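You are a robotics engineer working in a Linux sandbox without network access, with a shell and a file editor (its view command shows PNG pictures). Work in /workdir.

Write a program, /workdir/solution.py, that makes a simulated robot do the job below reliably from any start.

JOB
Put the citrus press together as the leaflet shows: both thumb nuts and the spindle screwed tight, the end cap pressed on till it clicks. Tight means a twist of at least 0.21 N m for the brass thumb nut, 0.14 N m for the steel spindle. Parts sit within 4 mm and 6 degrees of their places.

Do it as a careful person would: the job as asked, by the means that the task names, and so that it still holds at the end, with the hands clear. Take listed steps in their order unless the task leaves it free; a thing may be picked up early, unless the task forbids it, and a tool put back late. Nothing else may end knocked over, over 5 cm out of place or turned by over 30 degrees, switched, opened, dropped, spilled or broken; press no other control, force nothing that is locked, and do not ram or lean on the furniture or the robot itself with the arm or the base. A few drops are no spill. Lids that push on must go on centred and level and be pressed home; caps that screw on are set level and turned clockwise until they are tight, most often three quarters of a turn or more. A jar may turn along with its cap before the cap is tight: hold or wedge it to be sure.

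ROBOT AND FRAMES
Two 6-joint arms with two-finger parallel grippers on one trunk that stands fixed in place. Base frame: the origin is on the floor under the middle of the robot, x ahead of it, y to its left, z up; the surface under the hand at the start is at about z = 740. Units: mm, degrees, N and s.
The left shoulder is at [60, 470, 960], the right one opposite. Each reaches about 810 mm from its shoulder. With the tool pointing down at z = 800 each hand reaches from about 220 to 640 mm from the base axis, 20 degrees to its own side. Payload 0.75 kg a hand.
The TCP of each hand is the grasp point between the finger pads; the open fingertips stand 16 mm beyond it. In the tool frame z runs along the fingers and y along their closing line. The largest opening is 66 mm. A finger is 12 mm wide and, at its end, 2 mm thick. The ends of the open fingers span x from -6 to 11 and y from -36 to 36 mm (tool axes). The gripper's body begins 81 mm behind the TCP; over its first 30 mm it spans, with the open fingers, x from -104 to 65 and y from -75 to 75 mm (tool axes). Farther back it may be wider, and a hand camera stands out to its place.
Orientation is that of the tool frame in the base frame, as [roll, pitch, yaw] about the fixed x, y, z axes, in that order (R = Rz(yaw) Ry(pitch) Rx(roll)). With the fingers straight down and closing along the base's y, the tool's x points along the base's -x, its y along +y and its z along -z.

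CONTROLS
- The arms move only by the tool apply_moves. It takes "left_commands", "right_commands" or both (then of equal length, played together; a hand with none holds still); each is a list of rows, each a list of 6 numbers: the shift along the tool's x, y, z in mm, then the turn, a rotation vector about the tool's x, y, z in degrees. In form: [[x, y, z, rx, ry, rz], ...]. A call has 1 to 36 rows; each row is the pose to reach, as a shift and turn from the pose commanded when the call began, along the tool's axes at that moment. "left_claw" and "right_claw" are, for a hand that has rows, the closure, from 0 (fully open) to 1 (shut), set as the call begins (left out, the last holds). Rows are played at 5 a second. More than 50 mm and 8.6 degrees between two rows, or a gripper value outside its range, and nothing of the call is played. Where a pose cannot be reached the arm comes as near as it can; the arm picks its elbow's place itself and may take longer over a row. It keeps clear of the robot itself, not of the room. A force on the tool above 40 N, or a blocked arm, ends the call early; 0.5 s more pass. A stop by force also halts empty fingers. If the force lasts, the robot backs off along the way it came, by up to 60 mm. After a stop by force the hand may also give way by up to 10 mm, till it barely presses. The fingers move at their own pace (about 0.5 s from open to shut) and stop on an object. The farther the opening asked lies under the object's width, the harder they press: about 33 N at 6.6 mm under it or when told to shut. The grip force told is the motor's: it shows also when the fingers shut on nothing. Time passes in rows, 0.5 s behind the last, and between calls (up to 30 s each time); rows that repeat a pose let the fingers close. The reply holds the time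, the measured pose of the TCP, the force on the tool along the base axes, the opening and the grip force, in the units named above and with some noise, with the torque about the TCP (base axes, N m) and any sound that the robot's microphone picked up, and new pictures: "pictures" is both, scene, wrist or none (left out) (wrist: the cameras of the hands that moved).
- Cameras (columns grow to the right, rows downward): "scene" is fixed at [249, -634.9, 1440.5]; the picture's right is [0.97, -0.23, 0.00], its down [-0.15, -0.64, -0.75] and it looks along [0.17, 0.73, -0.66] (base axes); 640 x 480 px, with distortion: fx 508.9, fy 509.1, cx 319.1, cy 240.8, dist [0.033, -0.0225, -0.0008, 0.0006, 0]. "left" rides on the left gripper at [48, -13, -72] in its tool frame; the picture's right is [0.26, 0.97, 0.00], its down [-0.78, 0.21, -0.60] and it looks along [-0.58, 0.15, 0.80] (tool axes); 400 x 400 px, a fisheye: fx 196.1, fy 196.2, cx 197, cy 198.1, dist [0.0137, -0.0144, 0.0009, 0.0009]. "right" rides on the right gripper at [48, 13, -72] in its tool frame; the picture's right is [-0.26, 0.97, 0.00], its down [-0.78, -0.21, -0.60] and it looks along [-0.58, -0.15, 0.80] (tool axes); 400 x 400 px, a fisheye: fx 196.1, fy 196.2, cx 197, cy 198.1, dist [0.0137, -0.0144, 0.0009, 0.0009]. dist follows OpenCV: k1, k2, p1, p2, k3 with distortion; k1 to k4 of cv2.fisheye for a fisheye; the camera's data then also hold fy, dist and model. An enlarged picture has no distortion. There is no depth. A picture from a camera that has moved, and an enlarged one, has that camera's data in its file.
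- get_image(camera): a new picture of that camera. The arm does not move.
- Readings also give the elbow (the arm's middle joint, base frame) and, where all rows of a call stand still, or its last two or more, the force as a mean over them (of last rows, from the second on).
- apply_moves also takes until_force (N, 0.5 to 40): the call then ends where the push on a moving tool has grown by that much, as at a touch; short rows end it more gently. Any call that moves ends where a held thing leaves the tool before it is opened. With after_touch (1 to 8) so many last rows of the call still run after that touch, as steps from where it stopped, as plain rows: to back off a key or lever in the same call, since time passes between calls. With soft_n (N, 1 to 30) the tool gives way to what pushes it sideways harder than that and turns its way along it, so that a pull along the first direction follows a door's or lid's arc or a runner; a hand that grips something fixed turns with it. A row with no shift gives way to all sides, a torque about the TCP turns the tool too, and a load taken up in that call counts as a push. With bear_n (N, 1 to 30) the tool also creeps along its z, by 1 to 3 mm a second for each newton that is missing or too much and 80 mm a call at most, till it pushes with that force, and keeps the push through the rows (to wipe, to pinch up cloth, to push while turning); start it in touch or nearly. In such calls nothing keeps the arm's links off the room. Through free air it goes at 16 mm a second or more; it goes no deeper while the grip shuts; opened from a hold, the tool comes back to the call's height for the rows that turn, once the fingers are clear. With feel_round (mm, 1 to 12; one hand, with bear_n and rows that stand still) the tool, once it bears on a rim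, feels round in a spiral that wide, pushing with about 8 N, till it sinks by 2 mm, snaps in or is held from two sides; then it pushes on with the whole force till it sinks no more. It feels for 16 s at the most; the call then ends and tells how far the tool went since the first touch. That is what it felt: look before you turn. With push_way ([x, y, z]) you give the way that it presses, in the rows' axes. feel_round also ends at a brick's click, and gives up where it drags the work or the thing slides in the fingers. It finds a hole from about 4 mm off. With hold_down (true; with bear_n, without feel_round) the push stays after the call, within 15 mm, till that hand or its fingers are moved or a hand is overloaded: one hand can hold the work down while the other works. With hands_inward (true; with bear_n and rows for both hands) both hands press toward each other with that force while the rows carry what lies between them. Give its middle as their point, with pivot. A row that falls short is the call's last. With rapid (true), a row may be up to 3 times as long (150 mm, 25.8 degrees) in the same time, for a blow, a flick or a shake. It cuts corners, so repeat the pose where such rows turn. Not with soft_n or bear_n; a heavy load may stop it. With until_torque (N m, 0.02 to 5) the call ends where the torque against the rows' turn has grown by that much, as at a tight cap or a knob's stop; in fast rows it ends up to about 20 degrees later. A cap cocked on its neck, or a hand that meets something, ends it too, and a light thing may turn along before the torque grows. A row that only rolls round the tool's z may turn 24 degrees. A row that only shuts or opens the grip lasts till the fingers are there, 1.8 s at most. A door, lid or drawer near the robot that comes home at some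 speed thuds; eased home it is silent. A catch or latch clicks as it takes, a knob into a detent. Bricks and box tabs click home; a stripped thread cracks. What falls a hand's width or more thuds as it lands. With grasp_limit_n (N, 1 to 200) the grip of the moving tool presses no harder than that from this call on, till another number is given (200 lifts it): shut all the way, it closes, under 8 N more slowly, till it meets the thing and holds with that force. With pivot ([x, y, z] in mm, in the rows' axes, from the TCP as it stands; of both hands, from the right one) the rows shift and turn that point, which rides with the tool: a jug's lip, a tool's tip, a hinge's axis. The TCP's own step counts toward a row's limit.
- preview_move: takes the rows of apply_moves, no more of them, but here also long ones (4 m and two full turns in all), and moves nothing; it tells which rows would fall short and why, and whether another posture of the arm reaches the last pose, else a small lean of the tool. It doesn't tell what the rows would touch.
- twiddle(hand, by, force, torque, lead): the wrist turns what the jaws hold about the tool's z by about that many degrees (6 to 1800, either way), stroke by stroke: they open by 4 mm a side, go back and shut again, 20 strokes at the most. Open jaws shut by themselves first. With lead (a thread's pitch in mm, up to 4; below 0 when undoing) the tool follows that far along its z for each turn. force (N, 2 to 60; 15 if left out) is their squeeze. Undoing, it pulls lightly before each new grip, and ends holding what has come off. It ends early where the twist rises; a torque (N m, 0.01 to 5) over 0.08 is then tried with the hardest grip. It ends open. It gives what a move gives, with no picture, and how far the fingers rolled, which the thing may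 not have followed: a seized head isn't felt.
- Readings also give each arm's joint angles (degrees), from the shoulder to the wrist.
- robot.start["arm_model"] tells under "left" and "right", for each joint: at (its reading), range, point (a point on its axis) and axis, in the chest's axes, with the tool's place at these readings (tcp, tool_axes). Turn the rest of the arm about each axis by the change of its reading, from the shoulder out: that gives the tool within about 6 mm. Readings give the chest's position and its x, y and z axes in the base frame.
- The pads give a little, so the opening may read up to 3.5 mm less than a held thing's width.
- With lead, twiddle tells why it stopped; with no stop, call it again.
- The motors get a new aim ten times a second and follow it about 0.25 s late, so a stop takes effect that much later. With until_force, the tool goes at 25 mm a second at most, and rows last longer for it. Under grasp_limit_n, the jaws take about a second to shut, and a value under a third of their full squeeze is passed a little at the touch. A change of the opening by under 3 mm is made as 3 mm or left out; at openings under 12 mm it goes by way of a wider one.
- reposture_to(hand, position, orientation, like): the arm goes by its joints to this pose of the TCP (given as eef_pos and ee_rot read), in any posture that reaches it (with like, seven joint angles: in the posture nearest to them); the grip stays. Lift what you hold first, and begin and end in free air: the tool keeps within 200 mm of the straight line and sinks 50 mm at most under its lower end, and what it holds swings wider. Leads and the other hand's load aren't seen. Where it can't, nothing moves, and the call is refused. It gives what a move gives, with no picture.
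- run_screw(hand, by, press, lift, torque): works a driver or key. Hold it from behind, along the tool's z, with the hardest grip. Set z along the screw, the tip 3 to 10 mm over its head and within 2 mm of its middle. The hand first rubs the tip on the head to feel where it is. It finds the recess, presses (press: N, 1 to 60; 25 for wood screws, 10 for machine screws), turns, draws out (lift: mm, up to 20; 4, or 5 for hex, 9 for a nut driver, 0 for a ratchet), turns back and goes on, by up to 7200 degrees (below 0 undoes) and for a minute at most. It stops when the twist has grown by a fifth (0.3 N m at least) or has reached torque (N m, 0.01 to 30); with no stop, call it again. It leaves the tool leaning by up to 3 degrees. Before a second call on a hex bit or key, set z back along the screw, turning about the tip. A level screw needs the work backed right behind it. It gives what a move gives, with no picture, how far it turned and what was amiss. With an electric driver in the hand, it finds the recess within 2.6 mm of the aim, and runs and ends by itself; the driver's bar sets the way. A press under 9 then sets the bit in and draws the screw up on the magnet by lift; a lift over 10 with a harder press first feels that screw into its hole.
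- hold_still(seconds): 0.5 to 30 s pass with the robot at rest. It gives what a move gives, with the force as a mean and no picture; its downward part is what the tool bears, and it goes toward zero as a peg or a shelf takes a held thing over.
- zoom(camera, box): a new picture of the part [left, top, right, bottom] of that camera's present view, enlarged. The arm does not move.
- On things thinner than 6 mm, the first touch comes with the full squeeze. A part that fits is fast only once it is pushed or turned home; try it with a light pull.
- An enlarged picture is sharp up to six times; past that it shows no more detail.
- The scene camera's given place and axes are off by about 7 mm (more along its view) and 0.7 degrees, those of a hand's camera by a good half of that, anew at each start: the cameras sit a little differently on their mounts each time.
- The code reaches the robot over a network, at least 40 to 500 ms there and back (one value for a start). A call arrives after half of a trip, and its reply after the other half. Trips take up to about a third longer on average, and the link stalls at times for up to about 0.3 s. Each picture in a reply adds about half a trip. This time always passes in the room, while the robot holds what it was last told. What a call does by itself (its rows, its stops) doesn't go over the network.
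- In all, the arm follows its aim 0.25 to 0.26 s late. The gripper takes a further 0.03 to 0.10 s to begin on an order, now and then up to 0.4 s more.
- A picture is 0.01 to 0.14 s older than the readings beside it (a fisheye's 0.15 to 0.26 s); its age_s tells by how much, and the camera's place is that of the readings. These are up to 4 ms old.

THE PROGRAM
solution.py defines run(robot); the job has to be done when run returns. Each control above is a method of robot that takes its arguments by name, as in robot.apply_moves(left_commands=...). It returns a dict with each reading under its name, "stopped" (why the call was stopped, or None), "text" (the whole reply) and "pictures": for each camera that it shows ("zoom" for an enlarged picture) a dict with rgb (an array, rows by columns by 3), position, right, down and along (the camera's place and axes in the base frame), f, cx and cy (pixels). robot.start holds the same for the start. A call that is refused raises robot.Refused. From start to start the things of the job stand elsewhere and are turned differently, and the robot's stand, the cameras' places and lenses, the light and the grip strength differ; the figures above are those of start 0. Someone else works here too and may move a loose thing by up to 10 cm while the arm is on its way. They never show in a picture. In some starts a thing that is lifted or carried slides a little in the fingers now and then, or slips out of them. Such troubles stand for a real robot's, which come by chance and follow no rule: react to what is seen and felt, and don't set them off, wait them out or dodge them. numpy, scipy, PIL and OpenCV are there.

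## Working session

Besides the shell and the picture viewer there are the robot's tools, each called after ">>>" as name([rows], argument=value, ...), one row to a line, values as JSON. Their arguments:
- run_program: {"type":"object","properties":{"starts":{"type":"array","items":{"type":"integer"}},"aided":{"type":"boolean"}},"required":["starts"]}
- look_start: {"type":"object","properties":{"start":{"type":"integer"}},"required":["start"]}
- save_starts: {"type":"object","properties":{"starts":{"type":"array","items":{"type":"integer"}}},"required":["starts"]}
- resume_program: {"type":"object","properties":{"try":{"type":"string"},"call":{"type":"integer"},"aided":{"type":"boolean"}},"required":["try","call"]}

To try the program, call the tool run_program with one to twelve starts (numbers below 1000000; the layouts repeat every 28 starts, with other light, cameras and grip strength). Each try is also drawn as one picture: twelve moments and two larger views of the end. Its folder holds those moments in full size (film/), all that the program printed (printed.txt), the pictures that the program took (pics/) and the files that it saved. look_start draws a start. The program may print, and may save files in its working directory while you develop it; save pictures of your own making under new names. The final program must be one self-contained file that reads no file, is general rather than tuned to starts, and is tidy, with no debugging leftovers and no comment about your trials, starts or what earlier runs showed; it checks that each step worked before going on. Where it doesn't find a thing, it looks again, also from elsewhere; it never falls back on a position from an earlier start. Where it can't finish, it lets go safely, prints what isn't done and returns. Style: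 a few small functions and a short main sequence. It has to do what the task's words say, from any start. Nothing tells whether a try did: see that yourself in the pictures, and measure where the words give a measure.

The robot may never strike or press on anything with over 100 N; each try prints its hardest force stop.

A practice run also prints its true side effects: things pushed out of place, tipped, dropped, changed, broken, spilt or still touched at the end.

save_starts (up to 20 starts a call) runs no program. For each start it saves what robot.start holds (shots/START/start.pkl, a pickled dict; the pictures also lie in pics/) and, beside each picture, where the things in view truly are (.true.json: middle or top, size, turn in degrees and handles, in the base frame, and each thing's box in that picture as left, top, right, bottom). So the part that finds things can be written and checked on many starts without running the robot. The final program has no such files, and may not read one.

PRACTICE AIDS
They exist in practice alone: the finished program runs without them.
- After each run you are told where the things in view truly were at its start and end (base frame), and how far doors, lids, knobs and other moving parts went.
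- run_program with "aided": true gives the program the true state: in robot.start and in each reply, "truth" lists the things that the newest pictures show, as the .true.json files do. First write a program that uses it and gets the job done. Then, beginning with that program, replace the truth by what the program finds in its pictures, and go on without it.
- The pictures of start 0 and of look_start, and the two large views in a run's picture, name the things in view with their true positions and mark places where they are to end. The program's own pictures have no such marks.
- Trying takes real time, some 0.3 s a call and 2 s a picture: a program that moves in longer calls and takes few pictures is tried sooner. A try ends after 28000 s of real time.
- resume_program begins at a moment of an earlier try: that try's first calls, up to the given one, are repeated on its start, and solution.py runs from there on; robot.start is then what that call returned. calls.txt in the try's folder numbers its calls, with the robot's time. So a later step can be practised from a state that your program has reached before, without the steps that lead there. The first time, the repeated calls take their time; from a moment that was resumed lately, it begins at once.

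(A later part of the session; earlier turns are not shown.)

View /workdir/v/a.png

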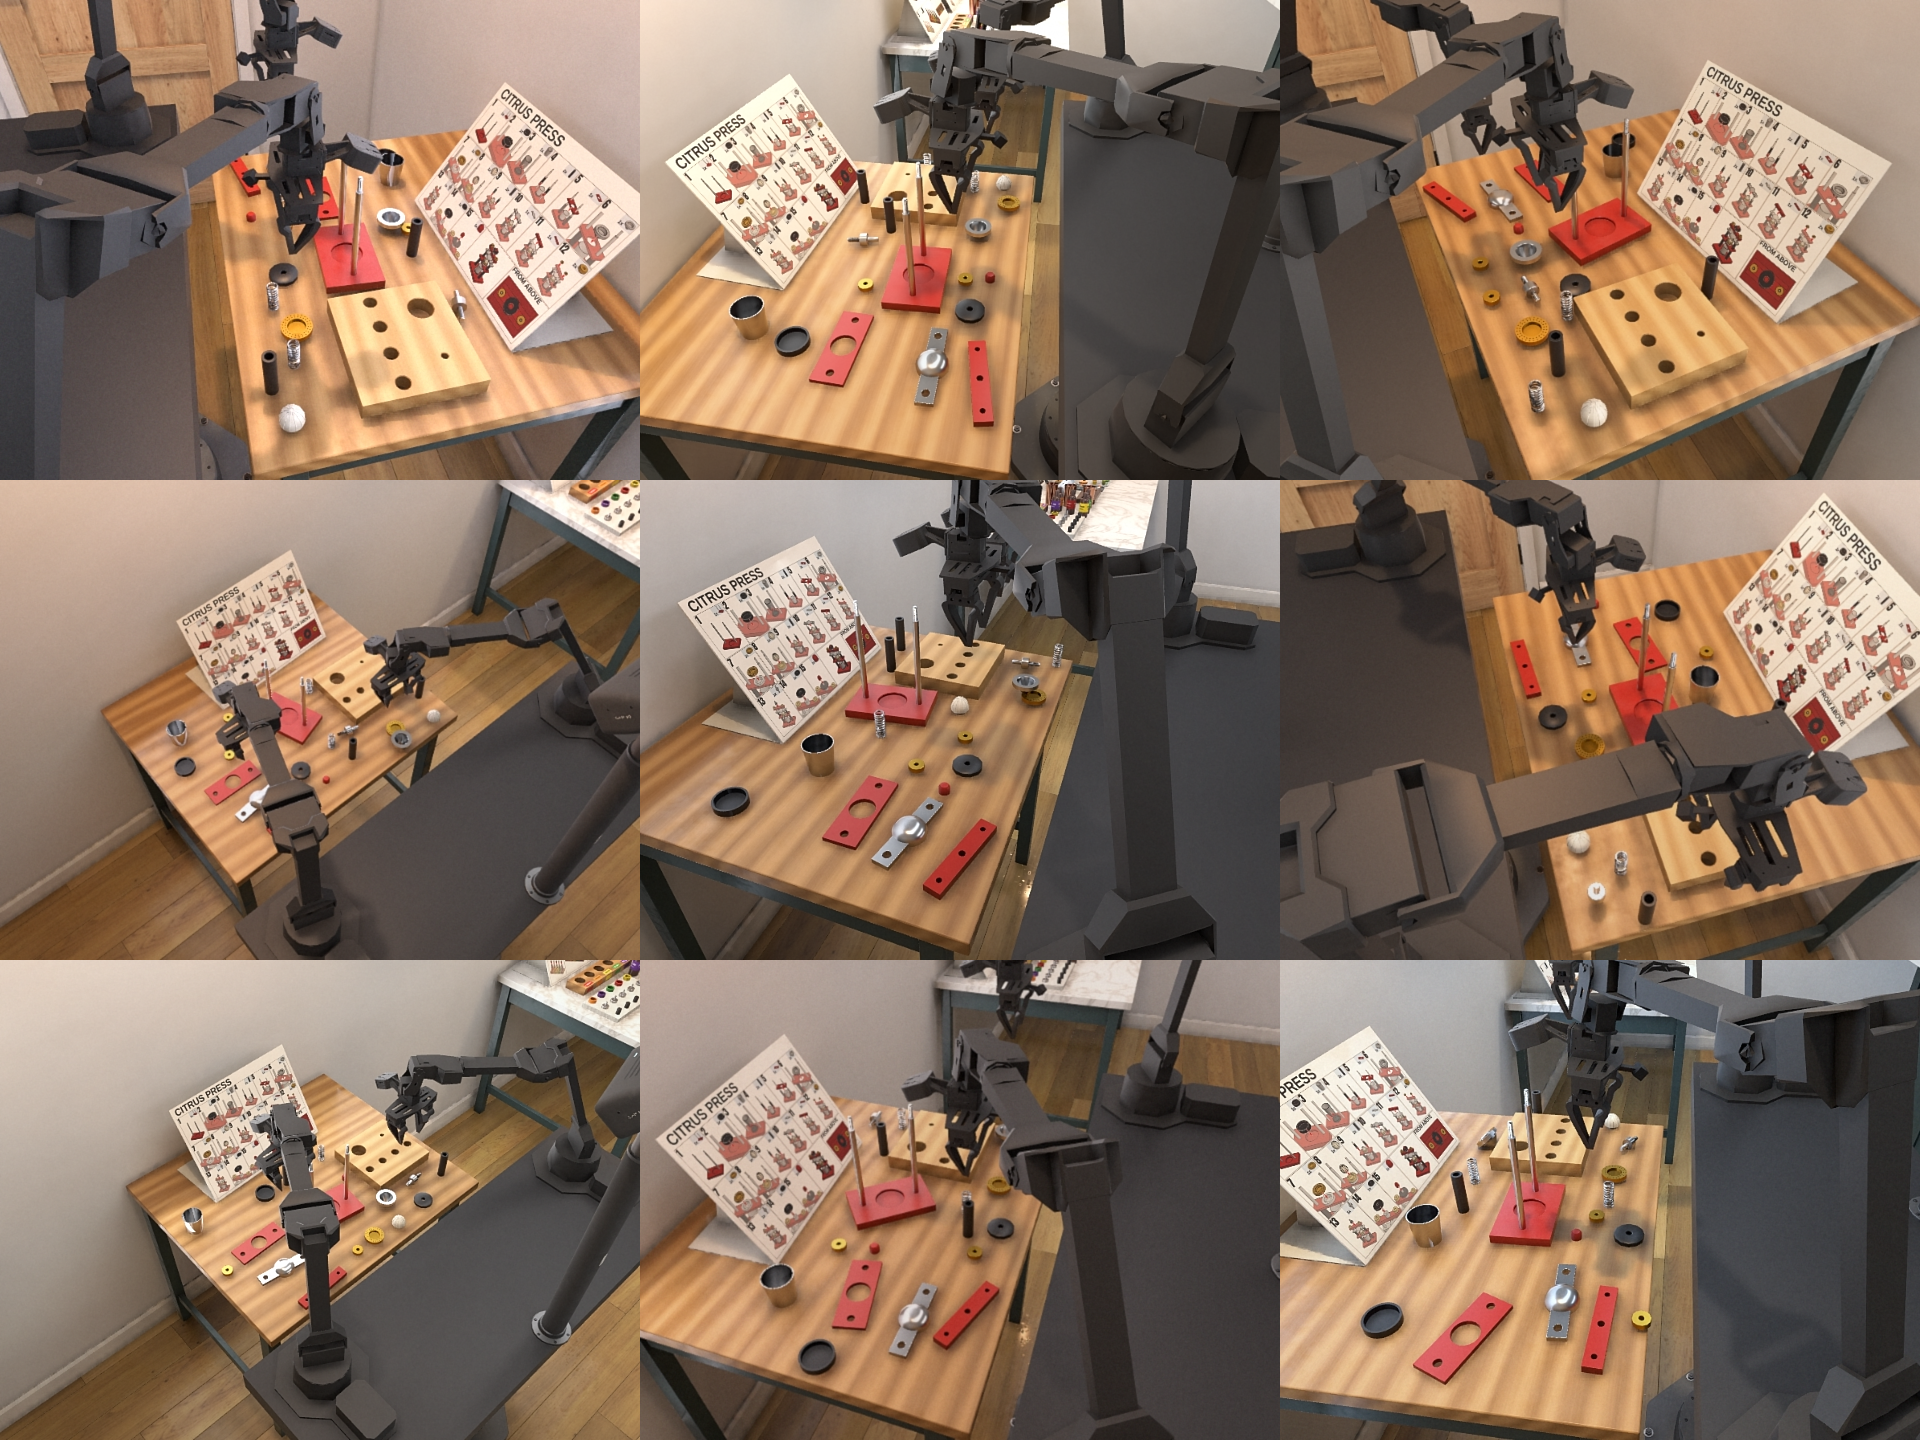

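View /workdir/v/b.png

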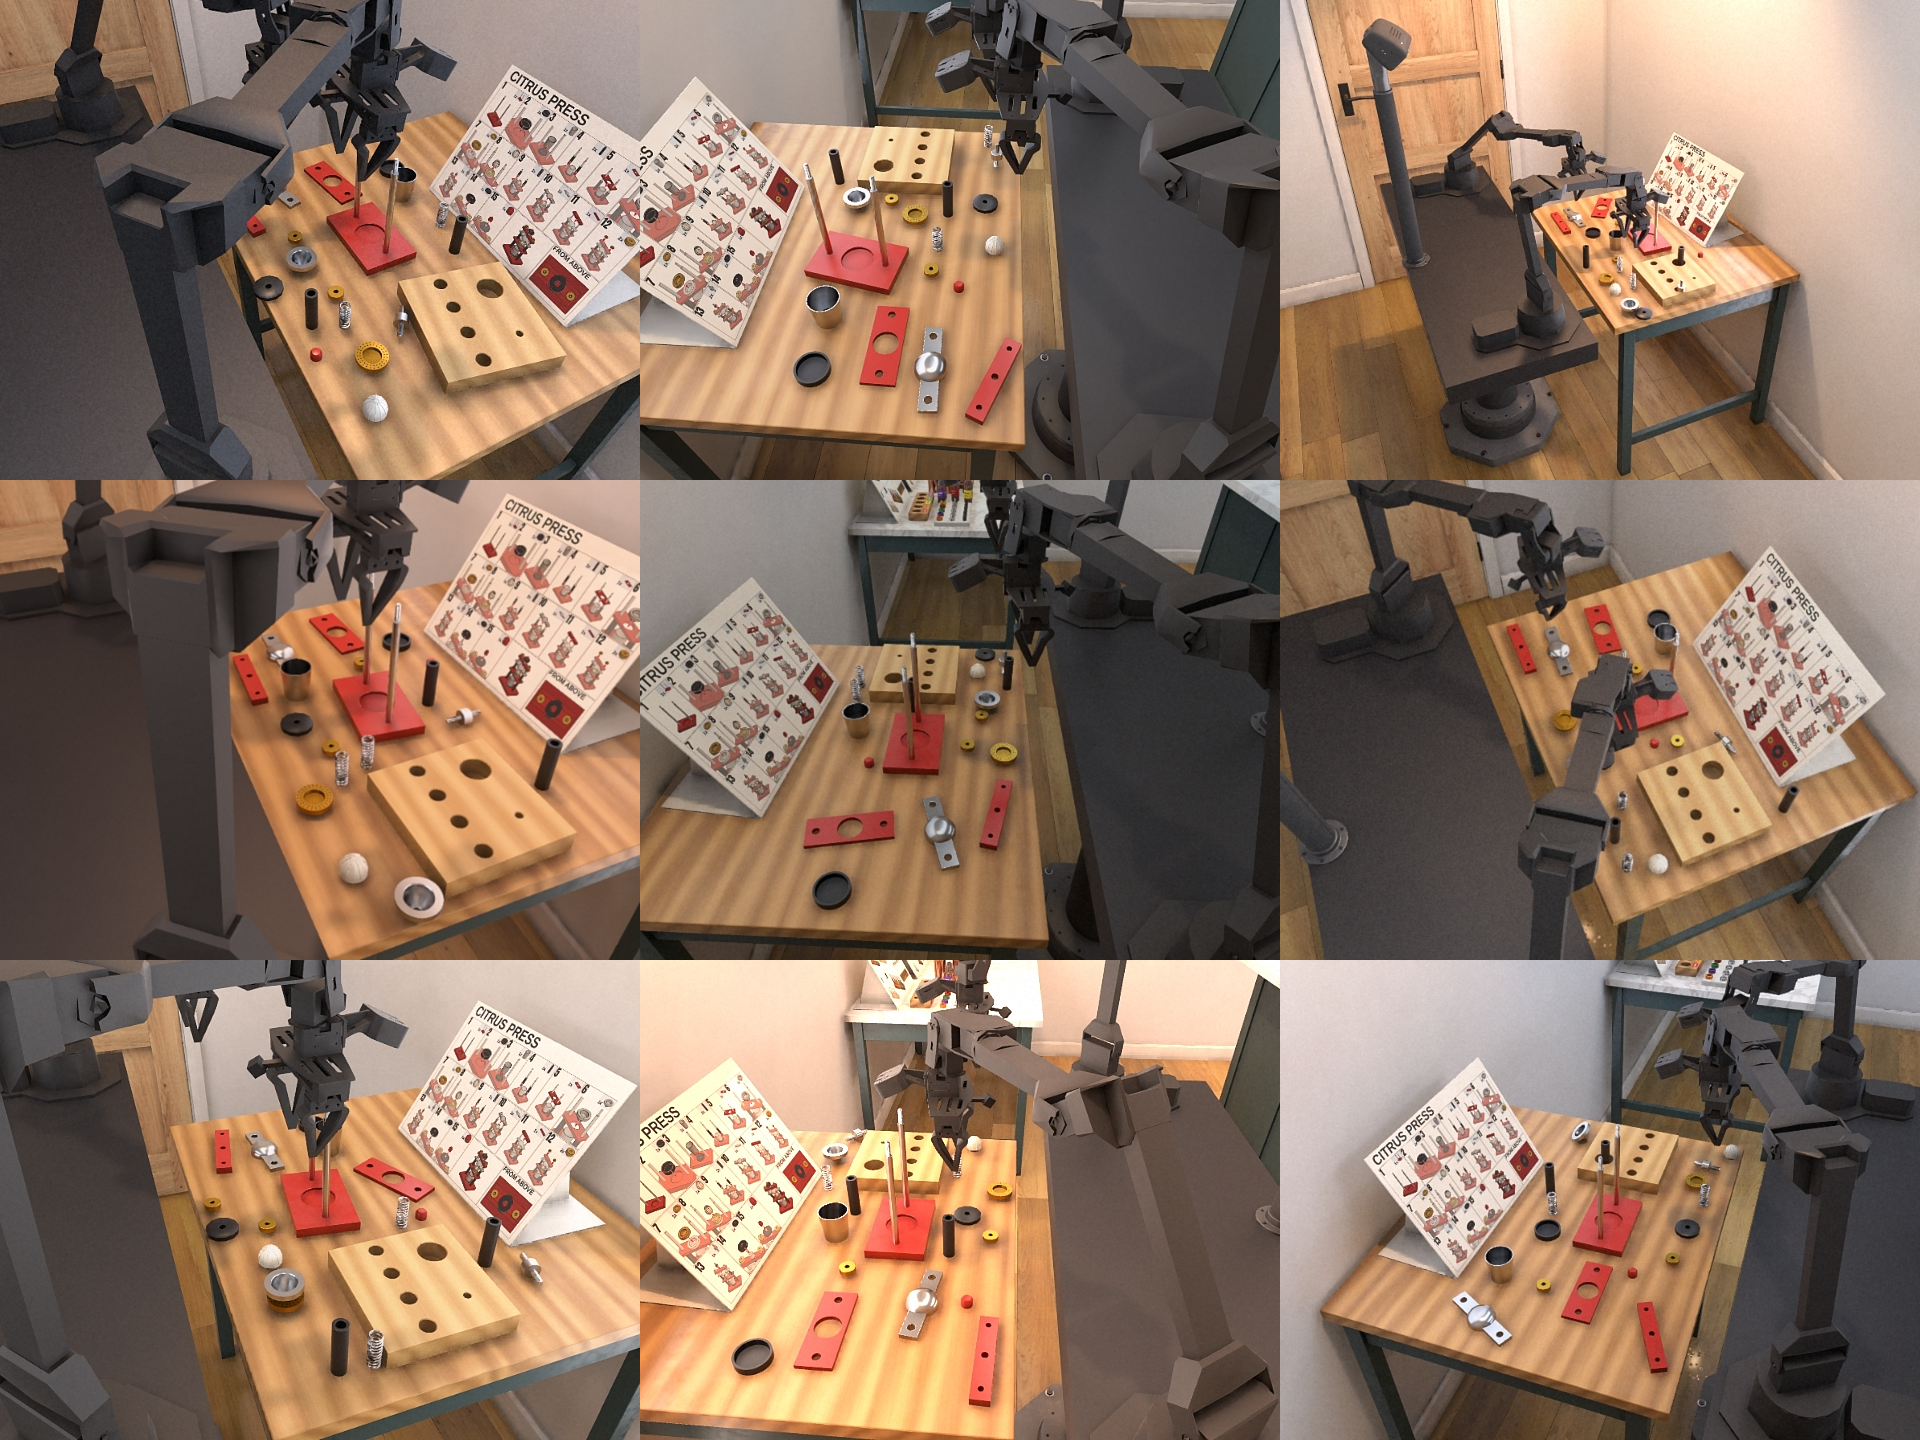

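```bash
cd /workdir; cat > tab.py <<'E'
import json,glob,pickle
import numpy as np
short={'press base':'base','black drip dish':'dish','juice beaker':'beak','wide red bracket':'brak','juice cone':'cone','brass pip sieve':'siev','ribbed reamer':'ream','black sleeve':'slee','return spring':'spri','domed press plate':'plat','narrow red bridge':'brid','black handwheel':'whee','brass thumb nut':'nut'}
for s in range(20):
    T={}
    for c in ['scene','left','right']:
        for t in json.load(open(f'shots/{s}/pics/000_{c}.true.json'))['things']:
            T[(t['name'],tuple(t['centre']))]=t
    st=pickle.load(open(f'shots/{s}/start.pkl','rb'))
    print(s,len(T),'cam',st['pictures']['scene']['position'],st['pictures']['scene']['f'],st['pictures']['left']['f'],st['pictures']['left']['rgb'].shape)
    print('   ',' '.join(f"{short.get(t['name'],t['name'])}({t['centre'][0]:.0f},{t['centre'][1]:.0f}"+(f",y{t['yaw']:.0f}" if short.get(t['name']) in('base','brak','plat','brid') else '')+(f",T{t['tilt']}" if t['tilt'] else '')+(f",F{t['foot_top_z']}" if t['foot_top_z'][0]!=740 else '')+')' for t in T.values()))
E
python3 tab.py
```

```text
0 16 cam [ 249.  -634.9 1440.5] 508.9 196.1 (400, 400, 3)
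    base(474,55,y87) dish(666,386) beak(646,293) brak(471,260,y88) cone(591,131) siev(345,-97) ream(305,-258) slee(286,-197) spri(327,-161) slee(606,44) spri(315,-34) plat(386,337,y-90) brid(313,379,y101) whee(346,37) nut(621,106) nut(376,173)
1 16 cam [ 249.8  814.9 1405.1] 491.0 196.1 (400, 400, 3)
    base(449,123,y-88) dish(628,314) beak(708,296) brak(539,308,y-92) cone(352,-39) siev(295,-163) ream(314,-246) slee(642,-131) spri(519,-287) slee(548,-28) spri(385,-222) plat(381,322,y-88) brid(299,342,y-78) whee(336,193) nut(357,115) nut(546,162)
2 16 cam [ 175.4 -773.8 1461.4] 567.6 196.1 (400, 400, 3)
    base(533,0,y-169) dish(728,284) beak(652,179) brak(493,217,y-80) cone(376,-14) siev(325,-184) ream(352,-364) slee(629,-230) spri(286,-314) slee(336,-268) spri(391,-172) plat(388,186,y-83) brid(289,225,y-70) whee(430,-116) nut(294,7) nut(287,-84)
3 16 cam [-307.7  726.4 2261.1] 635.0 196.1 (400, 400, 3)
    base(599,124,y-161) dish(655,445) beak(745,404) brak(530,370,y-90) cone(325,-68,T4,F[738.0, 772.0]) siev(367,-88) ream(328,-203) slee(382,65) spri(446,87) slee(415,-229) spri(640,12) plat(439,348,y-83) brid(345,309,y-89) whee(438,205) nut(712,258) nut(604,329)
4 16 cam [ 134.9  733.  1364.5] 511.5 196.1 (400, 400, 3)
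    base(566,-73,y9) dish(692,280) beak(600,151) brak(480,220,y-90) cone(313,-208,F[756.0, 785.0]) siev(292,-205) ream(428,-111) slee(663,-321) spri(546,23) slee(639,-216) spri(275,-378) plat(388,236,y-101) brid(294,256,y75) whee(354,56) nut(384,-17) nut(438,94)
5 16 cam [ 228.3 -626.4 1571.8] 542.1 196.1 (400, 400, 3)
    base(483,-44,y-87) dish(612,225) beak(595,-20) brak(522,145,y97) cone(608,-125) siev(353,-89) ream(289,-262) slee(358,-402) spri(343,-322) slee(689,-133) spri(366,-168) plat(394,192,y-90) brid(274,137,y93) whee(303,0) nut(647,80) nut(381,29)
6 16 cam [-411.3  874.9 2156.4] 635.0 196.1 (400, 400, 3)
    base(455,92,y-98) dish(629,190) beak(662,416) brak(499,315,y-88) cone(368,-50) siev(299,65) ream(287,-20) slee(621,113) spri(601,47) slee(338,-257) spri(628,-30) plat(387,316,y-98) brid(270,282,y-87) whee(300,-136) nut(478,437) nut(294,133)
7 16 cam [ 140.5  722.6 1497.2] 527.5 196.1 (400, 400, 3)
    base(548,-44,y-141) dish(508,339) beak(628,247) brak(504,199,y103) cone(370,-361) siev(339,-167) ream(315,-293) slee(362,-9) spri(639,-330) slee(638,-211) spri(385,-69) plat(388,220,y-90) brid(304,184,y70) whee(303,-41) nut(332,45) nut(591,108)
8 16 cam [ 247.6  718.  1349.2] 504.1 196.1 (400, 400, 3)
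    base(480,-21,y-88) dish(636,261) beak(645,71) brak(504,268,y-111) cone(638,-267,T43,F[718.0, 792.0]) siev(336,-172) ream(367,-395) slee(614,-22) spri(336,-74) slee(552,-388) spri(624,-117) plat(377,183,y-85) brid(309,229,y-92) whee(287,16) nut(353,-26) nut(251,211)
9 16 cam [  77.3 -725.  1462.5] 516.5 196.1 (400, 400, 3)
    base(489,-74,y-89) dish(652,109) beak(622,19) brak(506,129,y-81) cone(334,-84) siev(351,-323) ream(310,-404) slee(625,-173) spri(645,-97) slee(294,-216) spri(344,-241) plat(377,162,y-75) brid(282,111,y98) whee(255,-110) nut(360,-177) nut(352,-10)
10 16 cam [ 315.1  687.6 1486.4] 503.3 196.1 (400, 400, 3)
    base(559,53,y168) dish(585,285) beak(585,182) brak(474,228,y-91) cone(596,-116) siev(466,-86) ream(296,-6) slee(398,-106) spri(410,-2) slee(656,-195) spri(321,-361) plat(393,267,y-88) brid(289,281,y-113) whee(319,-139) nut(415,63) nut(524,-131)
11 16 cam [ -351.7 -1802.7  2010.6] 635.0 196.1 (400, 400, 3)
    base(608,-78,y-92) dish(443,51) beak(483,-68) brak(554,216,y-126) cone(368,-412) siev(366,-239) ream(367,-309) slee(338,-134) spri(432,-308) slee(628,-278,F[745.0, 830.0]) spri(432,-206) plat(423,189,y-87) brid(358,168,y-91) whee(400,-449) nut(560,71) nut(445,-149)
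12 16 cam [  52.3 -721.  1379. ] 603.5 196.1 (400, 400, 3)
    base(452,31,y-96) dish(585,213) beak(339,128) brak(490,296,y-85) cone(322,-352) siev(270,-139) ream(271,-274) slee(546,15) spri(325,-110) slee(600,-230) spri(376,-92) plat(353,264,y-90) brid(272,199,y-92) whee(307,40) nut(336,-43) nut(485,166)
13 16 cam [ 349.6  714.4 1413.7] 475.7 196.1 (400, 400, 3)
    base(480,-20,y-90) dish(569,321) beak(607,-57) brak(569,202,y-170) cone(332,-157) siev(297,6) ream(355,-286) slee(496,-143) spri(638,-229) slee(283,-239) spri(637,-172) plat(412,200,y108) brid(312,156,y-102) whee(337,-380) nut(343,-114) nut(371,-16)
14 16 cam [  90.  -612.3 1947.8] 635.0 196.1 (400, 400, 3)
    base(500,97,y178) dish(645,324) beak(619,241) brak(504,354,y82) cone(304,10) siev(317,131) ream(365,-254) slee(309,-169) spri(352,-109) slee(660,-243) spri(308,-234) plat(377,331,y-95) brid(296,371,y-92) whee(358,12) nut(527,-16) nut(526,202)
15 16 cam [ 152.2 -789.  1357. ] 578.2 196.1 (400, 400, 3)
    base(447,-7,y-98) dish(534,273) beak(532,163) brak(610,21,y116) cone(320,-213,F[749.0, 778.0]) siev(320,-216) ream(323,-128) slee(642,-240) spri(562,-109) slee(348,-353) spri(395,-359) plat(406,203,y-86) brid(327,227,y-101) whee(269,-24) nut(342,-45) nut(267,46)
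16 16 cam [ 269.2  779.7 1404.2] 540.8 196.1 (400, 400, 3)
    base(461,-34,y-90) dish(628,287) beak(585,-10) brak(534,222,y-91) cone(662,-284) siev(276,-176) ream(343,-364) slee(363,24) spri(646,-167) slee(567,-87) spri(373,-243) plat(394,155,y-99) brid(285,259,y-93) whee(338,-89) nut(537,90) nut(288,-21)
17 16 cam [ 160.9 1066.4 1700.6] 635.0 196.1 (400, 400, 3)
    base(480,75,y-89) dish(601,135) beak(641,286) brak(459,272,y-89) cone(649,-230,T42,F[722.0, 789.0]) siev(326,-132) ream(267,-272) slee(549,-111,F[745.0, 830.0]) spri(615,70) slee(646,7) spri(295,-67) plat(629,400,y-27) brid(310,339,y-65) whee(311,31) nut(319,136) nut(546,290)
18 16 cam [ 219.6 -839.8 1402.2] 560.7 196.1 (400, 400, 3)
    base(531,-34,y-179) dish(664,101) beak(503,263) brak(480,120,y-90) cone(631,-224) siev(326,-398) ream(331,-114) slee(660,-333) spri(364,-458) slee(284,-470) spri(362,-225) plat(396,165,y85) brid(312,176,y-103) whee(291,-252) nut(282,-46) nut(381,-89)
19 16 cam [ 122.6  746.5 1357.7] 496.5 196.1 (400, 400, 3)
    base(540,-32,y32) dish(479,365) beak(626,127) brak(503,202,y-110) cone(635,-220,T42,F[717.0, 794.0]) siev(324,-227) ream(280,-326) slee(288,-378) spri(283,-38) slee(741,-252) spri(358,-298) plat(334,310,y-40) brid(298,100,y116) whee(367,-121) nut(416,100) nut(620,246)
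```

```bash
cd /workdir; cat > solution.py <<'E'
import numpy as np, time
from scipy.spatial.transform import Rotation as Rot
def pose(r,h):
    return np.array(r[h+'_eef_pos']), Rot.from_euler('xyz',r[h+'_ee_rot'],degrees=True)
def show(tag,r,h='left'):
    print(tag,r['time_s'],r[h+'_eef_pos'],r[h+'_ee_rot'],r[h+'_ft_force'],r[h+'_ft_torque'],r[h+'_joint angles'],r['stopped'])
def run(robot):
    t=time.time()
    r=robot.hold_still(seconds=1); print(r['text']); print(list(r.keys()),time.time()-t)
    r=robot.apply_moves(left_commands=[[0,0,20*i,0,0,0] for i in range(1,6)]); print(r['text'],time.time()-t)
    show('hold',robot.hold_still(seconds=1))
    for k in range(10):
        show('x+1',robot.apply_moves(left_commands=[[1,0,0,0,0,0]]))
    for k in range(10):
        show('x-1',robot.apply_moves(left_commands=[[-1,0,0,0,0,0]]))
    for k in range(10):
        show('y+1',robot.apply_moves(left_commands=[[0,1,0,0,0,0]]))
    for k in range(10):
        show('y-1',robot.apply_moves(left_commands=[[0,-1,0,0,0,0]]))
    for k in range(10):
        show('z-1',robot.apply_moves(left_commands=[[0,0,-1,0,0,0]]))
    print(time.time()-t)
    r=robot.hold_still(seconds=30); print(time.time()-t)
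    r=robot.get_image(camera='left'); print(time.time()-t, r['text'], list(r.keys()))
    r=robot.zoom(camera='left',box=[130,130,270,270]); print(time.time()-t, r['text'], r['pictures']['zoom']['rgb'].shape,{k:v for k,v in r['pictures']['zoom'].items() if k!='rgb'})
    r=robot.zoom(camera='left',box=[0,0,400,400]); print(time.time()-t, r['text'],{k:v for k,v in r['pictures']['zoom'].items() if k!='rgb'})
    r=robot.zoom(camera='left',box=[250,50,350,150]); print(time.time()-t, r['text'],{k:v for k,v in r['pictures']['zoom'].items() if k!='rgb'})
    r=robot.zoom(camera='left',box=[100,100,300,300]); print(time.time()-t, r['text'],{k:v for k,v in r['pictures']['zoom'].items() if k!='rgb'})
    r=robot.preview_move(left_commands=[[-200,-300,0,0,0,0]]); print(r)
E
```

```text
(no output)
```

>>> run_program(starts=[0])

```text
start 0: the program ran to its end; ended at 74 s after 60 calls; force stops 0; side effects: none; picture: runs/003_start0/film.png
truly, at the start (base frame, mm): press base middle [474.0, 55.0, 857.0], turned 87.0 degrees; black drip dish middle [666.0, 386.0, 747.0], turned -69.0 degrees; juice beaker middle [646.0, 293.0, 770.0], turned -106.0 degrees; wide red bracket middle [471.0, 260.0, 744.0], turned 88.0 degrees; juice cone middle [591.0, 131.0, 754.0], turned 58.0 degrees; brass pip sieve middle [345.0, -97.0, 748.0], turned 73.0 degrees; ribbed reamer middle [305.0, -258.0, 757.0], turned -51.0 degrees; black sleeve middle [286.0, -197.0, 782.0], turned 165.0 degrees; return spring middle [327.0, -161.0, 767.0], turned 99.0 degrees; black sleeve middle [606.0, 44.0, 782.0], turned 102.0 degrees; return spring middle [315.0, -34.0, 767.0], turned 42.0 degrees; domed press plate middle [386.0, 337.0, 751.0], turned -90.0 degrees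; narrow red bridge middle [313.0, 379.0, 747.0], turned 101.0 degrees; black handwheel middle [346.0, 37.0, 746.0], turned -61.0 degrees; brass thumb nut middle [621.0, 106.0, 747.0], turned 21.0 degrees; brass thumb nut middle [376.0, 173.0, 747.0], turned -86.0 degrees
truly, at the end (base frame, mm): press base middle [474.0, 55.0, 857.0], turned 87.0 degrees; black drip dish middle [666.0, 386.0, 747.0], turned -69.0 degrees; juice beaker middle [646.0, 293.0, 770.0], turned -106.0 degrees; wide red bracket middle [471.0, 260.0, 744.0], turned 88.0 degrees; juice cone middle [591.0, 131.0, 754.0], turned 58.0 degrees; brass pip sieve middle [345.0, -97.0, 748.0], turned 73.0 degrees; ribbed reamer middle [305.0, -258.0, 757.0], turned -51.0 degrees; black sleeve middle [286.0, -197.0, 782.0], turned 165.0 degrees; return spring middle [327.0, -161.0, 767.0], turned 99.0 degrees; black sleeve middle [606.0, 44.0, 782.0], turned 102.0 degrees; return spring middle [315.0, -34.0, 767.0], turned 42.0 degrees; domed press plate middle [386.0, 337.0, 751.0], turned -90.0 degrees; narrow red bridge middle [313.0, 379.0, 747.0], turned 101.0 degrees; black handwheel middle [346.0, 37.0, 746.0], turned -61.0 degrees; brass thumb nut middle [621.0, 106.0, 747.0], turned 21.0 degrees; brass thumb nut middle [376.0, 173.0, 747.0], turned -86.0 degrees
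.6, 14.9, 0.0, 97.9, 0.1, 68.0, 41.4] None
z-1 38.8 [365.2, 198.4, 919.0] [179.5, -0.7, 179.9] [-2.3, 1.1, 0.1] [-0.05, -0.06, -0.01] [41.6, 14.9, 0.0, 97.8, 0.1, 68.2, 41.4] None
z-1 39.5 [365.8, 198.3, 920.4] [179.5, -0.7, 179.9] [-1.7, 2.6, -1.9] [-0.06, -0.07, -0.02] [41.6, 14.9, 0.0, 97.5, 0.1, 68.5, 41.4] None
z-1 40.3 [365.4, 198.6, 920.5] [179.4, -0.8, 179.9] [-0.8, 2.3, -0.8] [-0.07, -0.07, -0.02] [41.6, 14.9, 0.0, 97.5, 0.1, 68.7, 41.4] None
z-1 41.0 [365.6, 198.2, 921.7] [179.4, -0.8, 179.9] [-2.3, 2.3, -0.5] [-0.08, -0.06, -0.01] [41.6, 14.9, 0.0, 97.2, 0.1, 68.9, 41.4] None
z-1 41.8 [365.6, 198.1, 921.8] [179.4, -0.8, 179.9] [-1.3, 1.7, -0.5] [-0.06, -0.06, 0.0] [41.6, 14.9, 0.0, 97.2, 0.1, 68.9, 41.4] None
z-1 42.6 [365.3, 198.4, 922.0] [179.3, -0.9, 179.9] [-0.9, 0.4, -0.7] [-0.08, -0.05, 0.03] [41.6, 14.9, 0.0, 97.2, 0.1, 69.1, 41.4] None
20.946199655532837
32.824623107910156
33.47054481506348 taken ['stopped', 'text', 'taken', 'pictures']
33.82051610946655 2.61 times; it has an f, cx and cy of its own (400, 400, 3) {'position': array([318.2, 184.4, 998.5]), 'right': array([-0.2527,  0.9675,  0.0118]), 'down': array([0.7836, 0.1975, 0.5891]), 'along': array([ 0.5675,  0.1581, -0.8081]), 'f': 511.7, 'cx': 190.5, 'cy': 193.9, 'age_s': 0.21}
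34.18493032455444 0.48 times; it has an f, cx and cy of its own {'position': array([318.2, 184.4, 998.5]), 'right': array([-0.2527,  0.9675,  0.0118]), 'down': array([0.7836, 0.1975, 0.5891]), 'along': array([ 0.5675,  0.1581, -0.8081]), 'f': 93.3, 'cx': 199.8, 'cy': 199.8, 'age_s': 0.214}
34.531492471694946 1.88 times; it has an f, cx and cy of its own {'position': array([318.2, 184.4, 998.5]), 'right': array([-0.2527,  0.9675,  0.0118]), 'down': array([0.7836, 0.1975, 0.5891]), 'along': array([ 0.5675,  0.1581, -0.8081]), 'f': 369.4, 'cx': -104.6, 'cy': 491.1, 'age_s': 0.194}
34.90269231796265 1.64 times; it has an f, cx and cy of its own {'position': array([318.2, 184.4, 998.5]), 'right': array([-0.2527,  0.9675,  0.0118]), 'down': array([0.7836, 0.1975, 0.5891]), 'along': array([ 0.5675,  0.1581, -0.808 ]), 'f': 321.1, 'cx': 192.5, 'cy': 195.1, 'age_s': 0.208}
{'stopped': None, 'text': 'left hand would fall short: row 1 (row 1: the arm is stretched; short by 188.0 mm and 0.0 degrees; no clear posture reaches the last pose from here)', 'left hand would fall short': 'row 1 (row 1: the arm is stretched; short by 188.0 mm and 0.0 degrees; no clear posture reaches the last pose from here)', 'pictures': {}}
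```

```bash
cd /workdir; cat runs/003*/printed.txt
```

```text
time_s: 1.6
left_eef_pos: [367.3, 196.7, 1015.3]
left_ee_rot: [179.5, -0.7, 179.9]
left_ft_force: [0.7, -0.3, -0.2]
left_mean force: [0.24, 0.19, 0.13]
left_ft_torque: [0.04, 0.0, -0.04]
left_finger_gap: 66.1
left_grasp_force: 0.1
left_joint angles: [41.6, 11.0, 0.0, 84.4, 0.1, 85.5, 41.4]
left_elbow: [146.0, 393.0, 1243.0]
right_eef_pos: [339.7, -92.9, 967.8]
right_ee_rot: [-179.2, -0.6, -179.7]
right_ft_force: [-1.4, -2.5, -0.4]
right_mean force: [-1.21, -1.68, -0.74]
right_ft_torque: [0.1, -0.02, 0.01]
right_finger_gap: 66.1
right_grasp_force: 0.1
right_joint angles: [53.4, 23.9, 0.0, 74.2, 0.0, 82.9, 53.1]
right_elbow: [164.9, -329.0, 1210.0]
chest position: [0.1, -0.0, 960.0]
chest axes: [[1.0, 0.0, 0.0], [0.0, 1.0, 0.0], [0.0, 0.0, 1.0]]
['stopped', 'text', 'time_s', 'left_eef_pos', 'left_ee_rot', 'left_ft_force', 'left_mean force', 'left_ft_torque', 'left_finger_gap', 'left_grasp_force', 'left_joint angles', 'left_elbow', 'right_eef_pos', 'right_ee_rot', 'right_ft_force', 'right_mean force', 'right_ft_torque', 'right_finger_gap', 'right_grasp_force', 'right_joint angles', 'right_elbow', 'chest position', 'chest axes', 'pictures'] 0.6502957344055176
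time_s: 3.1
left_eef_pos: [367.6, 196.2, 921.7]
left_ee_rot: [179.9, -0.2, 179.9]
left_ft_force: [-0.4, 0.2, 1.4]
left_ft_torque: [0.03, 0.05, 0.03]
left_finger_gap: 66.1
left_grasp_force: 0.1
left_joint angles: [41.6, 14.9, 0.0, 97.3, 0.1, 68.0, 41.4]
left_elbow: [161.1, 380.9, 1234.8]
right_eef_pos: [339.8, -92.9, 967.9]
right_ee_rot: [-179.2, -0.5, -179.7]
right_ft_force: [-0.7, -1.4, -0.3]
right_ft_torque: [0.07, -0.04, -0.03]
right_finger_gap: 66.1
right_grasp_force: 0.1
right_joint angles: [53.4, 23.9, 0.0, 74.2, 0.0, 82.9, 53.1]
right_elbow: [164.9, -329.0, 1210.0]
left joints allow a turn about the tool's z of: [210.0, -130.0]
chest position: [0.1, -0.0, 960.0]
chest axes: [[1.0, 0.0, 0.0], [0.0, 1.0, 0.0], [0.0, 0.0, 1.0]] 1.3178296089172363
hold 4.7 [367.4, 196.3, 921.2] [179.9, -0.2, 179.9] [0.4, -0.6, 1.3] [0.07, 0.05, -0.01] [41.6, 14.9, 0.0, 97.3, 0.1, 68.0, 41.4] None
x+1 5.4 [367.5, 196.4, 920.9] [179.9, -0.2, 179.9] [0.5, -0.4, 1.6] [0.05, 0.04, -0.01] [41.6, 14.9, 0.0, 97.4, 0.1, 68.0, 41.4] None
x+1 6.2 [366.7, 197.1, 919.6] [179.8, -0.3, 179.9] [1.3, -0.2, 1.0] [0.06, 0.09, -0.03] [41.6, 14.9, 0.0, 97.6, 0.1, 67.8, 41.4] None
x+1 6.9 [364.4, 196.8, 917.7] [179.7, -0.5, 179.9] [0.5, -1.6, 1.4] [0.06, 0.09, -0.01] [41.8, 14.9, 0.0, 98.0, 0.1, 67.7, 41.6] None
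x+1 7.7 [363.4, 196.5, 917.1] [179.6, -0.6, 179.9] [1.8, -2.1, 0.8] [0.05, 0.1, 0.0] [42.0, 15.0, 0.0, 98.1, 0.1, 67.6, 41.8] None
x+1 8.4 [362.3, 197.4, 915.6] [179.4, -0.7, 179.9] [1.9, -1.2, 0.7] [0.08, 0.08, -0.03] [42.0, 14.9, 0.0, 98.4, 0.1, 67.6, 41.8] None
x+1 9.2 [360.6, 197.5, 914.4] [179.3, -0.9, 179.9] [2.3, -1.6, 0.1] [0.06, 0.11, -0.02] [42.1, 14.9, 0.0, 98.7, 0.1, 67.5, 41.9] None
x+1 10.0 [360.1, 197.6, 914.0] [179.3, -0.9, 179.9] [2.7, -1.8, 0.4] [0.05, 0.1, 0.0] [42.2, 14.9, 0.0, 98.8, 0.1, 67.4, 42.0] None
x+1 10.7 [359.6, 197.6, 913.7] [179.3, -0.9, 179.9] [1.7, -3.0, 0.4] [0.06, 0.04, 0.03] [42.2, 14.9, 0.0, 98.9, 0.1, 67.4, 42.0] None
x+1 11.5 [358.8, 197.9, 912.7] [179.2, -1.0, 179.9] [2.2, -2.4, 0.0] [0.08, 0.09, 0.0] [42.3, 14.9, 0.0, 99.1, 0.1, 67.3, 42.1] None
x+1 12.2 [358.0, 198.0, 912.5] [179.1, -1.1, 179.9] [3.4, -1.9, -0.2] [0.05, 0.1, 0.0] [42.3, 14.9, 0.0, 99.2, 0.1, 67.3, 42.1] None
x-1 13.0 [358.0, 198.0, 912.5] [179.1, -1.1, 179.9] [2.7, -2.9, 0.7] [0.05, 0.06, 0.03] [42.3, 14.9, 0.0, 99.3, 0.1, 67.3, 42.1] None
x-1 13.8 [357.9, 198.1, 912.6] [179.1, -1.1, 179.9] [0.9, -1.3, -1.4] [0.0, 0.0, -0.03] [42.3, 14.9, 0.0, 99.3, 0.1, 67.3, 42.1] None
x-1 14.5 [358.0, 198.1, 912.7] [179.1, -1.1, 179.9] [0.4, -0.3, -1.3] [0.0, -0.04, 0.02] [42.3, 14.9, 0.0, 99.3, 0.1, 67.3, 42.1] None
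x-1 15.3 [358.1, 198.0, 912.8] [179.1, -1.1, 179.9] [-1.4, 0.7, -1.2] [0.0, 0.0, 0.01] [42.3, 14.8, 0.0, 99.3, 0.1, 67.3, 42.1] None
x-1 16.0 [359.4, 198.1, 913.4] [179.2, -0.9, 179.9] [-1.6, 1.4, -0.6] [-0.02, -0.01, -0.01] [42.2, 14.8, 0.0, 99.1, 0.1, 67.3, 42.0] None
x-1 16.8 [360.6, 197.5, 914.5] [179.4, -0.7, 179.9] [-2.3, 1.3, -0.3] [-0.04, -0.05, 0.02] [42.2, 14.8, 0.0, 98.9, 0.1, 67.3, 42.0] None
x-1 17.5 [361.1, 197.5, 914.9] [179.4, -0.7, 179.9] [-2.6, 2.1, -1.2] [-0.09, -0.07, 0.03] [42.1, 14.8, 0.0, 98.8, 0.1, 67.3, 41.9] None
x-1 18.3 [361.6, 197.6, 915.6] [179.5, -0.7, 179.9] [-2.6, 1.8, -1.2] [-0.05, -0.04, 0.02] [42.1, 14.8, 0.0, 98.6, 0.1, 67.4, 41.9] None
x-1 19.1 [363.2, 197.2, 916.8] [179.6, -0.5, 179.9] [-2.6, 2.2, -0.5] [-0.08, -0.09, 0.01] [41.9, 14.8, 0.0, 98.3, 0.1, 67.5, 41.8] None
x-1 19.8 [363.3, 197.1, 916.9] [179.6, -0.5, 179.9] [-3.0, 2.2, -0.3] [-0.06, -0.06, 0.02] [41.9, 14.9, 0.0, 98.3, 0.1, 67.5, 41.8] None
y+1 20.6 [364.5, 198.0, 916.9] [179.6, -0.5, 179.9] [-2.4, 2.9, -0.6] [-0.06, -0.04, 0.01] [41.7, 14.9, 0.0, 98.3, 0.1, 67.5, 41.6] None
y+1 21.3 [364.6, 198.1, 916.9] [179.6, -0.5, 179.9] [-0.2, -0.6, 0.1] [-0.02, -0.04, 0.0] [41.7, 14.9, 0.0, 98.3, 0.1, 67.5, 41.5] None
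y+1 22.1 [365.4, 199.0, 917.1] [179.6, -0.5, 179.9] [0.0, -0.2, 0.6] [-0.04, -0.04, -0.01] [41.5, 14.9, 0.0, 98.3, 0.1, 67.5, 41.4] None
y+1 22.9 [365.9, 199.5, 917.1] [179.6, -0.5, 179.9] [2.0, -1.8, 1.2] [0.02, 0.01, 0.01] [41.4, 14.9, 0.0, 98.3, 0.1, 67.5, 41.3] None
y+1 23.6 [366.3, 200.6, 916.6] [179.6, -0.5, 180.0] [1.5, -1.4, 1.4] [0.01, 0.01, 0.03] [41.3, 14.9, 0.0, 98.3, 0.1, 67.5, 41.2] None
y+1 24.4 [366.6, 201.2, 916.0] [179.6, -0.6, 180.0] [0.9, -1.2, 0.5] [0.05, 0.08, 0.0] [41.2, 14.9, 0.0, 98.4, 0.1, 67.4, 41.1] None
y+1 25.1 [365.5, 202.4, 915.0] [179.4, -0.8, 180.0] [2.1, -1.9, 0.2] [0.07, 0.04, 0.01] [41.2, 14.9, 0.0, 98.7, 0.1, 67.4, 41.0] None
y+1 25.9 [365.6, 203.7, 914.2] [179.3, -0.8, 180.0] [2.6, -2.8, 0.5] [0.02, 0.02, 0.01] [41.0, 14.9, 0.0, 98.8, 0.1, 67.4, 40.9] None
y+1 26.6 [365.4, 205.0, 913.1] [179.2, -1.0, 180.0] [2.8, -2.6, -0.6] [0.08, 0.1, 0.02] [40.9, 14.9, 0.0, 99.1, 0.1, 67.3, 40.8] None
y+1 27.4 [366.3, 206.2, 912.9] [179.2, -1.0, 179.9] [2.4, -2.4, 0.3] [0.08, 0.07, 0.0] [40.7, 14.9, 0.0, 99.1, 0.1, 67.3, 40.6] None
y-1 28.2 [366.3, 206.2, 912.9] [179.2, -1.0, 179.9] [0.7, -0.7, 0.2] [0.02, 0.04, 0.01] [40.7, 14.8, 0.0, 99.2, 0.1, 67.3, 40.6] None
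y-1 28.9 [366.3, 206.2, 913.0] [179.2, -1.0, 179.9] [0.1, -0.9, -1.2] [0.05, 0.04, 0.0] [40.7, 14.8, 0.0, 99.2, 0.1, 67.3, 40.6] None
y-1 29.7 [366.2, 206.1, 913.0] [179.3, -0.9, 179.9] [-0.8, -0.3, -1.5] [0.01, 0.0, -0.01] [40.7, 14.8, 0.0, 99.2, 0.1, 67.3, 40.6] None
y-1 30.4 [366.0, 205.6, 913.4] [179.3, -0.9, 179.9] [-1.9, 1.9, 0.1] [-0.03, -0.02, -0.02] [40.8, 14.8, 0.0, 99.1, 0.1, 67.3, 40.6] None
y-1 31.2 [365.8, 205.1, 913.7] [179.3, -0.9, 179.9] [-2.2, 1.9, -1.4] [-0.07, -0.03, -0.02] [40.9, 14.8, 0.0, 99.0, 0.1, 67.3, 40.7] None
y-1 31.9 [366.0, 204.1, 914.2] [179.4, -0.8, 179.9] [-2.0, 2.4, -0.7] [-0.04, -0.03, -0.03] [41.0, 14.8, 0.0, 99.0, 0.1, 67.3, 40.8] None
y-1 32.7 [366.0, 203.0, 914.5] [179.4, -0.7, 179.9] [-2.5, 2.2, -0.3] [-0.03, -0.04, -0.03] [41.1, 14.8, 0.0, 98.8, 0.1, 67.3, 40.9] None
y-1 33.5 [366.0, 201.9, 915.5] [179.5, -0.6, 179.9] [-1.8, 2.0, -0.4] [-0.05, -0.08, -0.03] [41.2, 14.8, 0.0, 98.6, 0.1, 67.4, 41.0] None
y-1 34.2 [365.6, 200.7, 916.0] [179.6, -0.6, 179.9] [-2.6, 2.3, -0.4] [-0.08, -0.09, -0.04] [41.4, 14.9, 0.0, 98.5, 0.1, 67.4, 41.2] None
y-1 35.0 [366.0, 200.2, 916.4] [179.6, -0.5, 179.9] [-2.8, 3.1, 0.0] [-0.07, -0.06, -0.01] [41.4, 14.9, 0.0, 98.3, 0.1, 67.4, 41.2] None
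z-1 35.7 [365.3, 198.8, 917.1] [179.6, -0.5, 179.9] [-2.2, 2.1, -0.6] [-0.09, -0.09, 0.01] [41.6, 14.9, 0.0, 98.2, 0.1, 67.5, 41.4] None
z-1 36.5 [366.0, 198.3, 918.7] [179.7, -0.5, 179.9] [-2.9, 3.0, -0.1] [-0.05, -0.11, 0.02] [41.6, 14.9, 0.0, 97.9, 0.1, 67.8, 41.4] None
z-1 37.2 [366.1, 198.3, 918.8] [179.7, -0.5, 179.9] [-1.8, 1.2, -0.7] [-0.08, -0.05, 0.01] [41.6, 14.9, 0.0, 97.9, 0.1, 67.8, 41.4] None
z-1 38.0 [365.7, 198.6, 918.9] [179.6, -0.6, 179.9] [-1.8, 1.7, -1.3] [-0.08, -0.09, 0.02] [41.6, 14.9, 0.0, 97.9, 0.1, 68.0, 41.4] None
z-1 38.8 [365.2, 198.4, 919.0] [179.5, -0.7, 179.9] [-2.3, 1.1, 0.1] [-0.05, -0.06, -0.01] [41.6, 14.9, 0.0, 97.8, 0.1, 68.2, 41.4] None
z-1 39.5 [365.8, 198.3, 920.4] [179.5, -0.7, 179.9] [-1.7, 2.6, -1.9] [-0.06, -0.07, -0.02] [41.6, 14.9, 0.0, 97.5, 0.1, 68.5, 41.4] None
z-1 40.3 [365.4, 198.6, 920.5] [179.4, -0.8, 179.9] [-0.8, 2.3, -0.8] [-0.07, -0.07, -0.02] [41.6, 14.9, 0.0, 97.5, 0.1, 68.7, 41.4] None
z-1 41.0 [365.6, 198.2, 921.7] [179.4, -0.8, 179.9] [-2.3, 2.3, -0.5] [-0.08, -0.06, -0.01] [41.6, 14.9, 0.0, 97.2, 0.1, 68.9, 41.4] None
z-1 41.8 [365.6, 198.1, 921.8] [179.4, -0.8, 179.9] [-1.3, 1.7, -0.5] [-0.06, -0.06, 0.0] [41.6, 14.9, 0.0, 97.2, 0.1, 68.9, 41.4] None
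z-1 42.6 [365.3, 198.4, 922.0] [179.3, -0.9, 179.9] [-0.9, 0.4, -0.7] [-0.08, -0.05, 0.03] [41.6, 14.9, 0.0, 97.2, 0.1, 69.1, 41.4] None
20.946199655532837
32.824623107910156
33.47054481506348 taken ['stopped', 'text', 'taken', 'pictures']
33.82051610946655 2.61 times; it has an f, cx and cy of its own (400, 400, 3) {'position': array([318.2, 184.4, 998.5]), 'right': array([-0.2527,  0.9675,  0.0118]), 'down': array([0.7836, 0.1975, 0.5891]), 'along': array([ 0.5675,  0.1581, -0.8081]), 'f': 511.7, 'cx': 190.5, 'cy': 193.9, 'age_s': 0.21}
34.18493032455444 0.48 times; it has an f, cx and cy of its own {'position': array([318.2, 184.4, 998.5]), 'right': array([-0.2527,  0.9675,  0.0118]), 'down': array([0.7836, 0.1975, 0.5891]), 'along': array([ 0.5675,  0.1581, -0.8081]), 'f': 93.3, 'cx': 199.8, 'cy': 199.8, 'age_s': 0.214}
34.531492471694946 1.88 times; it has an f, cx and cy of its own {'position': array([318.2, 184.4, 998.5]), 'right': array([-0.2527,  0.9675,  0.0118]), 'down': array([0.7836, 0.1975, 0.5891]), 'along': array([ 0.5675,  0.1581, -0.8081]), 'f': 369.4, 'cx': -104.6, 'cy': 491.1, 'age_s': 0.194}
34.90269231796265 1.64 times; it has an f, cx and cy of its own {'position': array([318.2, 184.4, 998.5]), 'right': array([-0.2527,  0.9675,  0.0118]), 'down': array([0.7836, 0.1975, 0.5891]), 'along': array([ 0.5675,  0.1581, -0.808 ]), 'f': 321.1, 'cx': 192.5, 'cy': 195.1, 'age_s': 0.208}
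{'stopped': None, 'text': 'left hand would fall short: row 1 (row 1: the arm is stretched; short by 188.0 mm and 0.0 degrees; no clear posture reaches the last pose from here)', 'left hand would fall short': 'row 1 (row 1: the arm is stretched; short by 188.0 mm and 0.0 degrees; no clear posture reaches the last pose from here)', 'pictures': {}}
```

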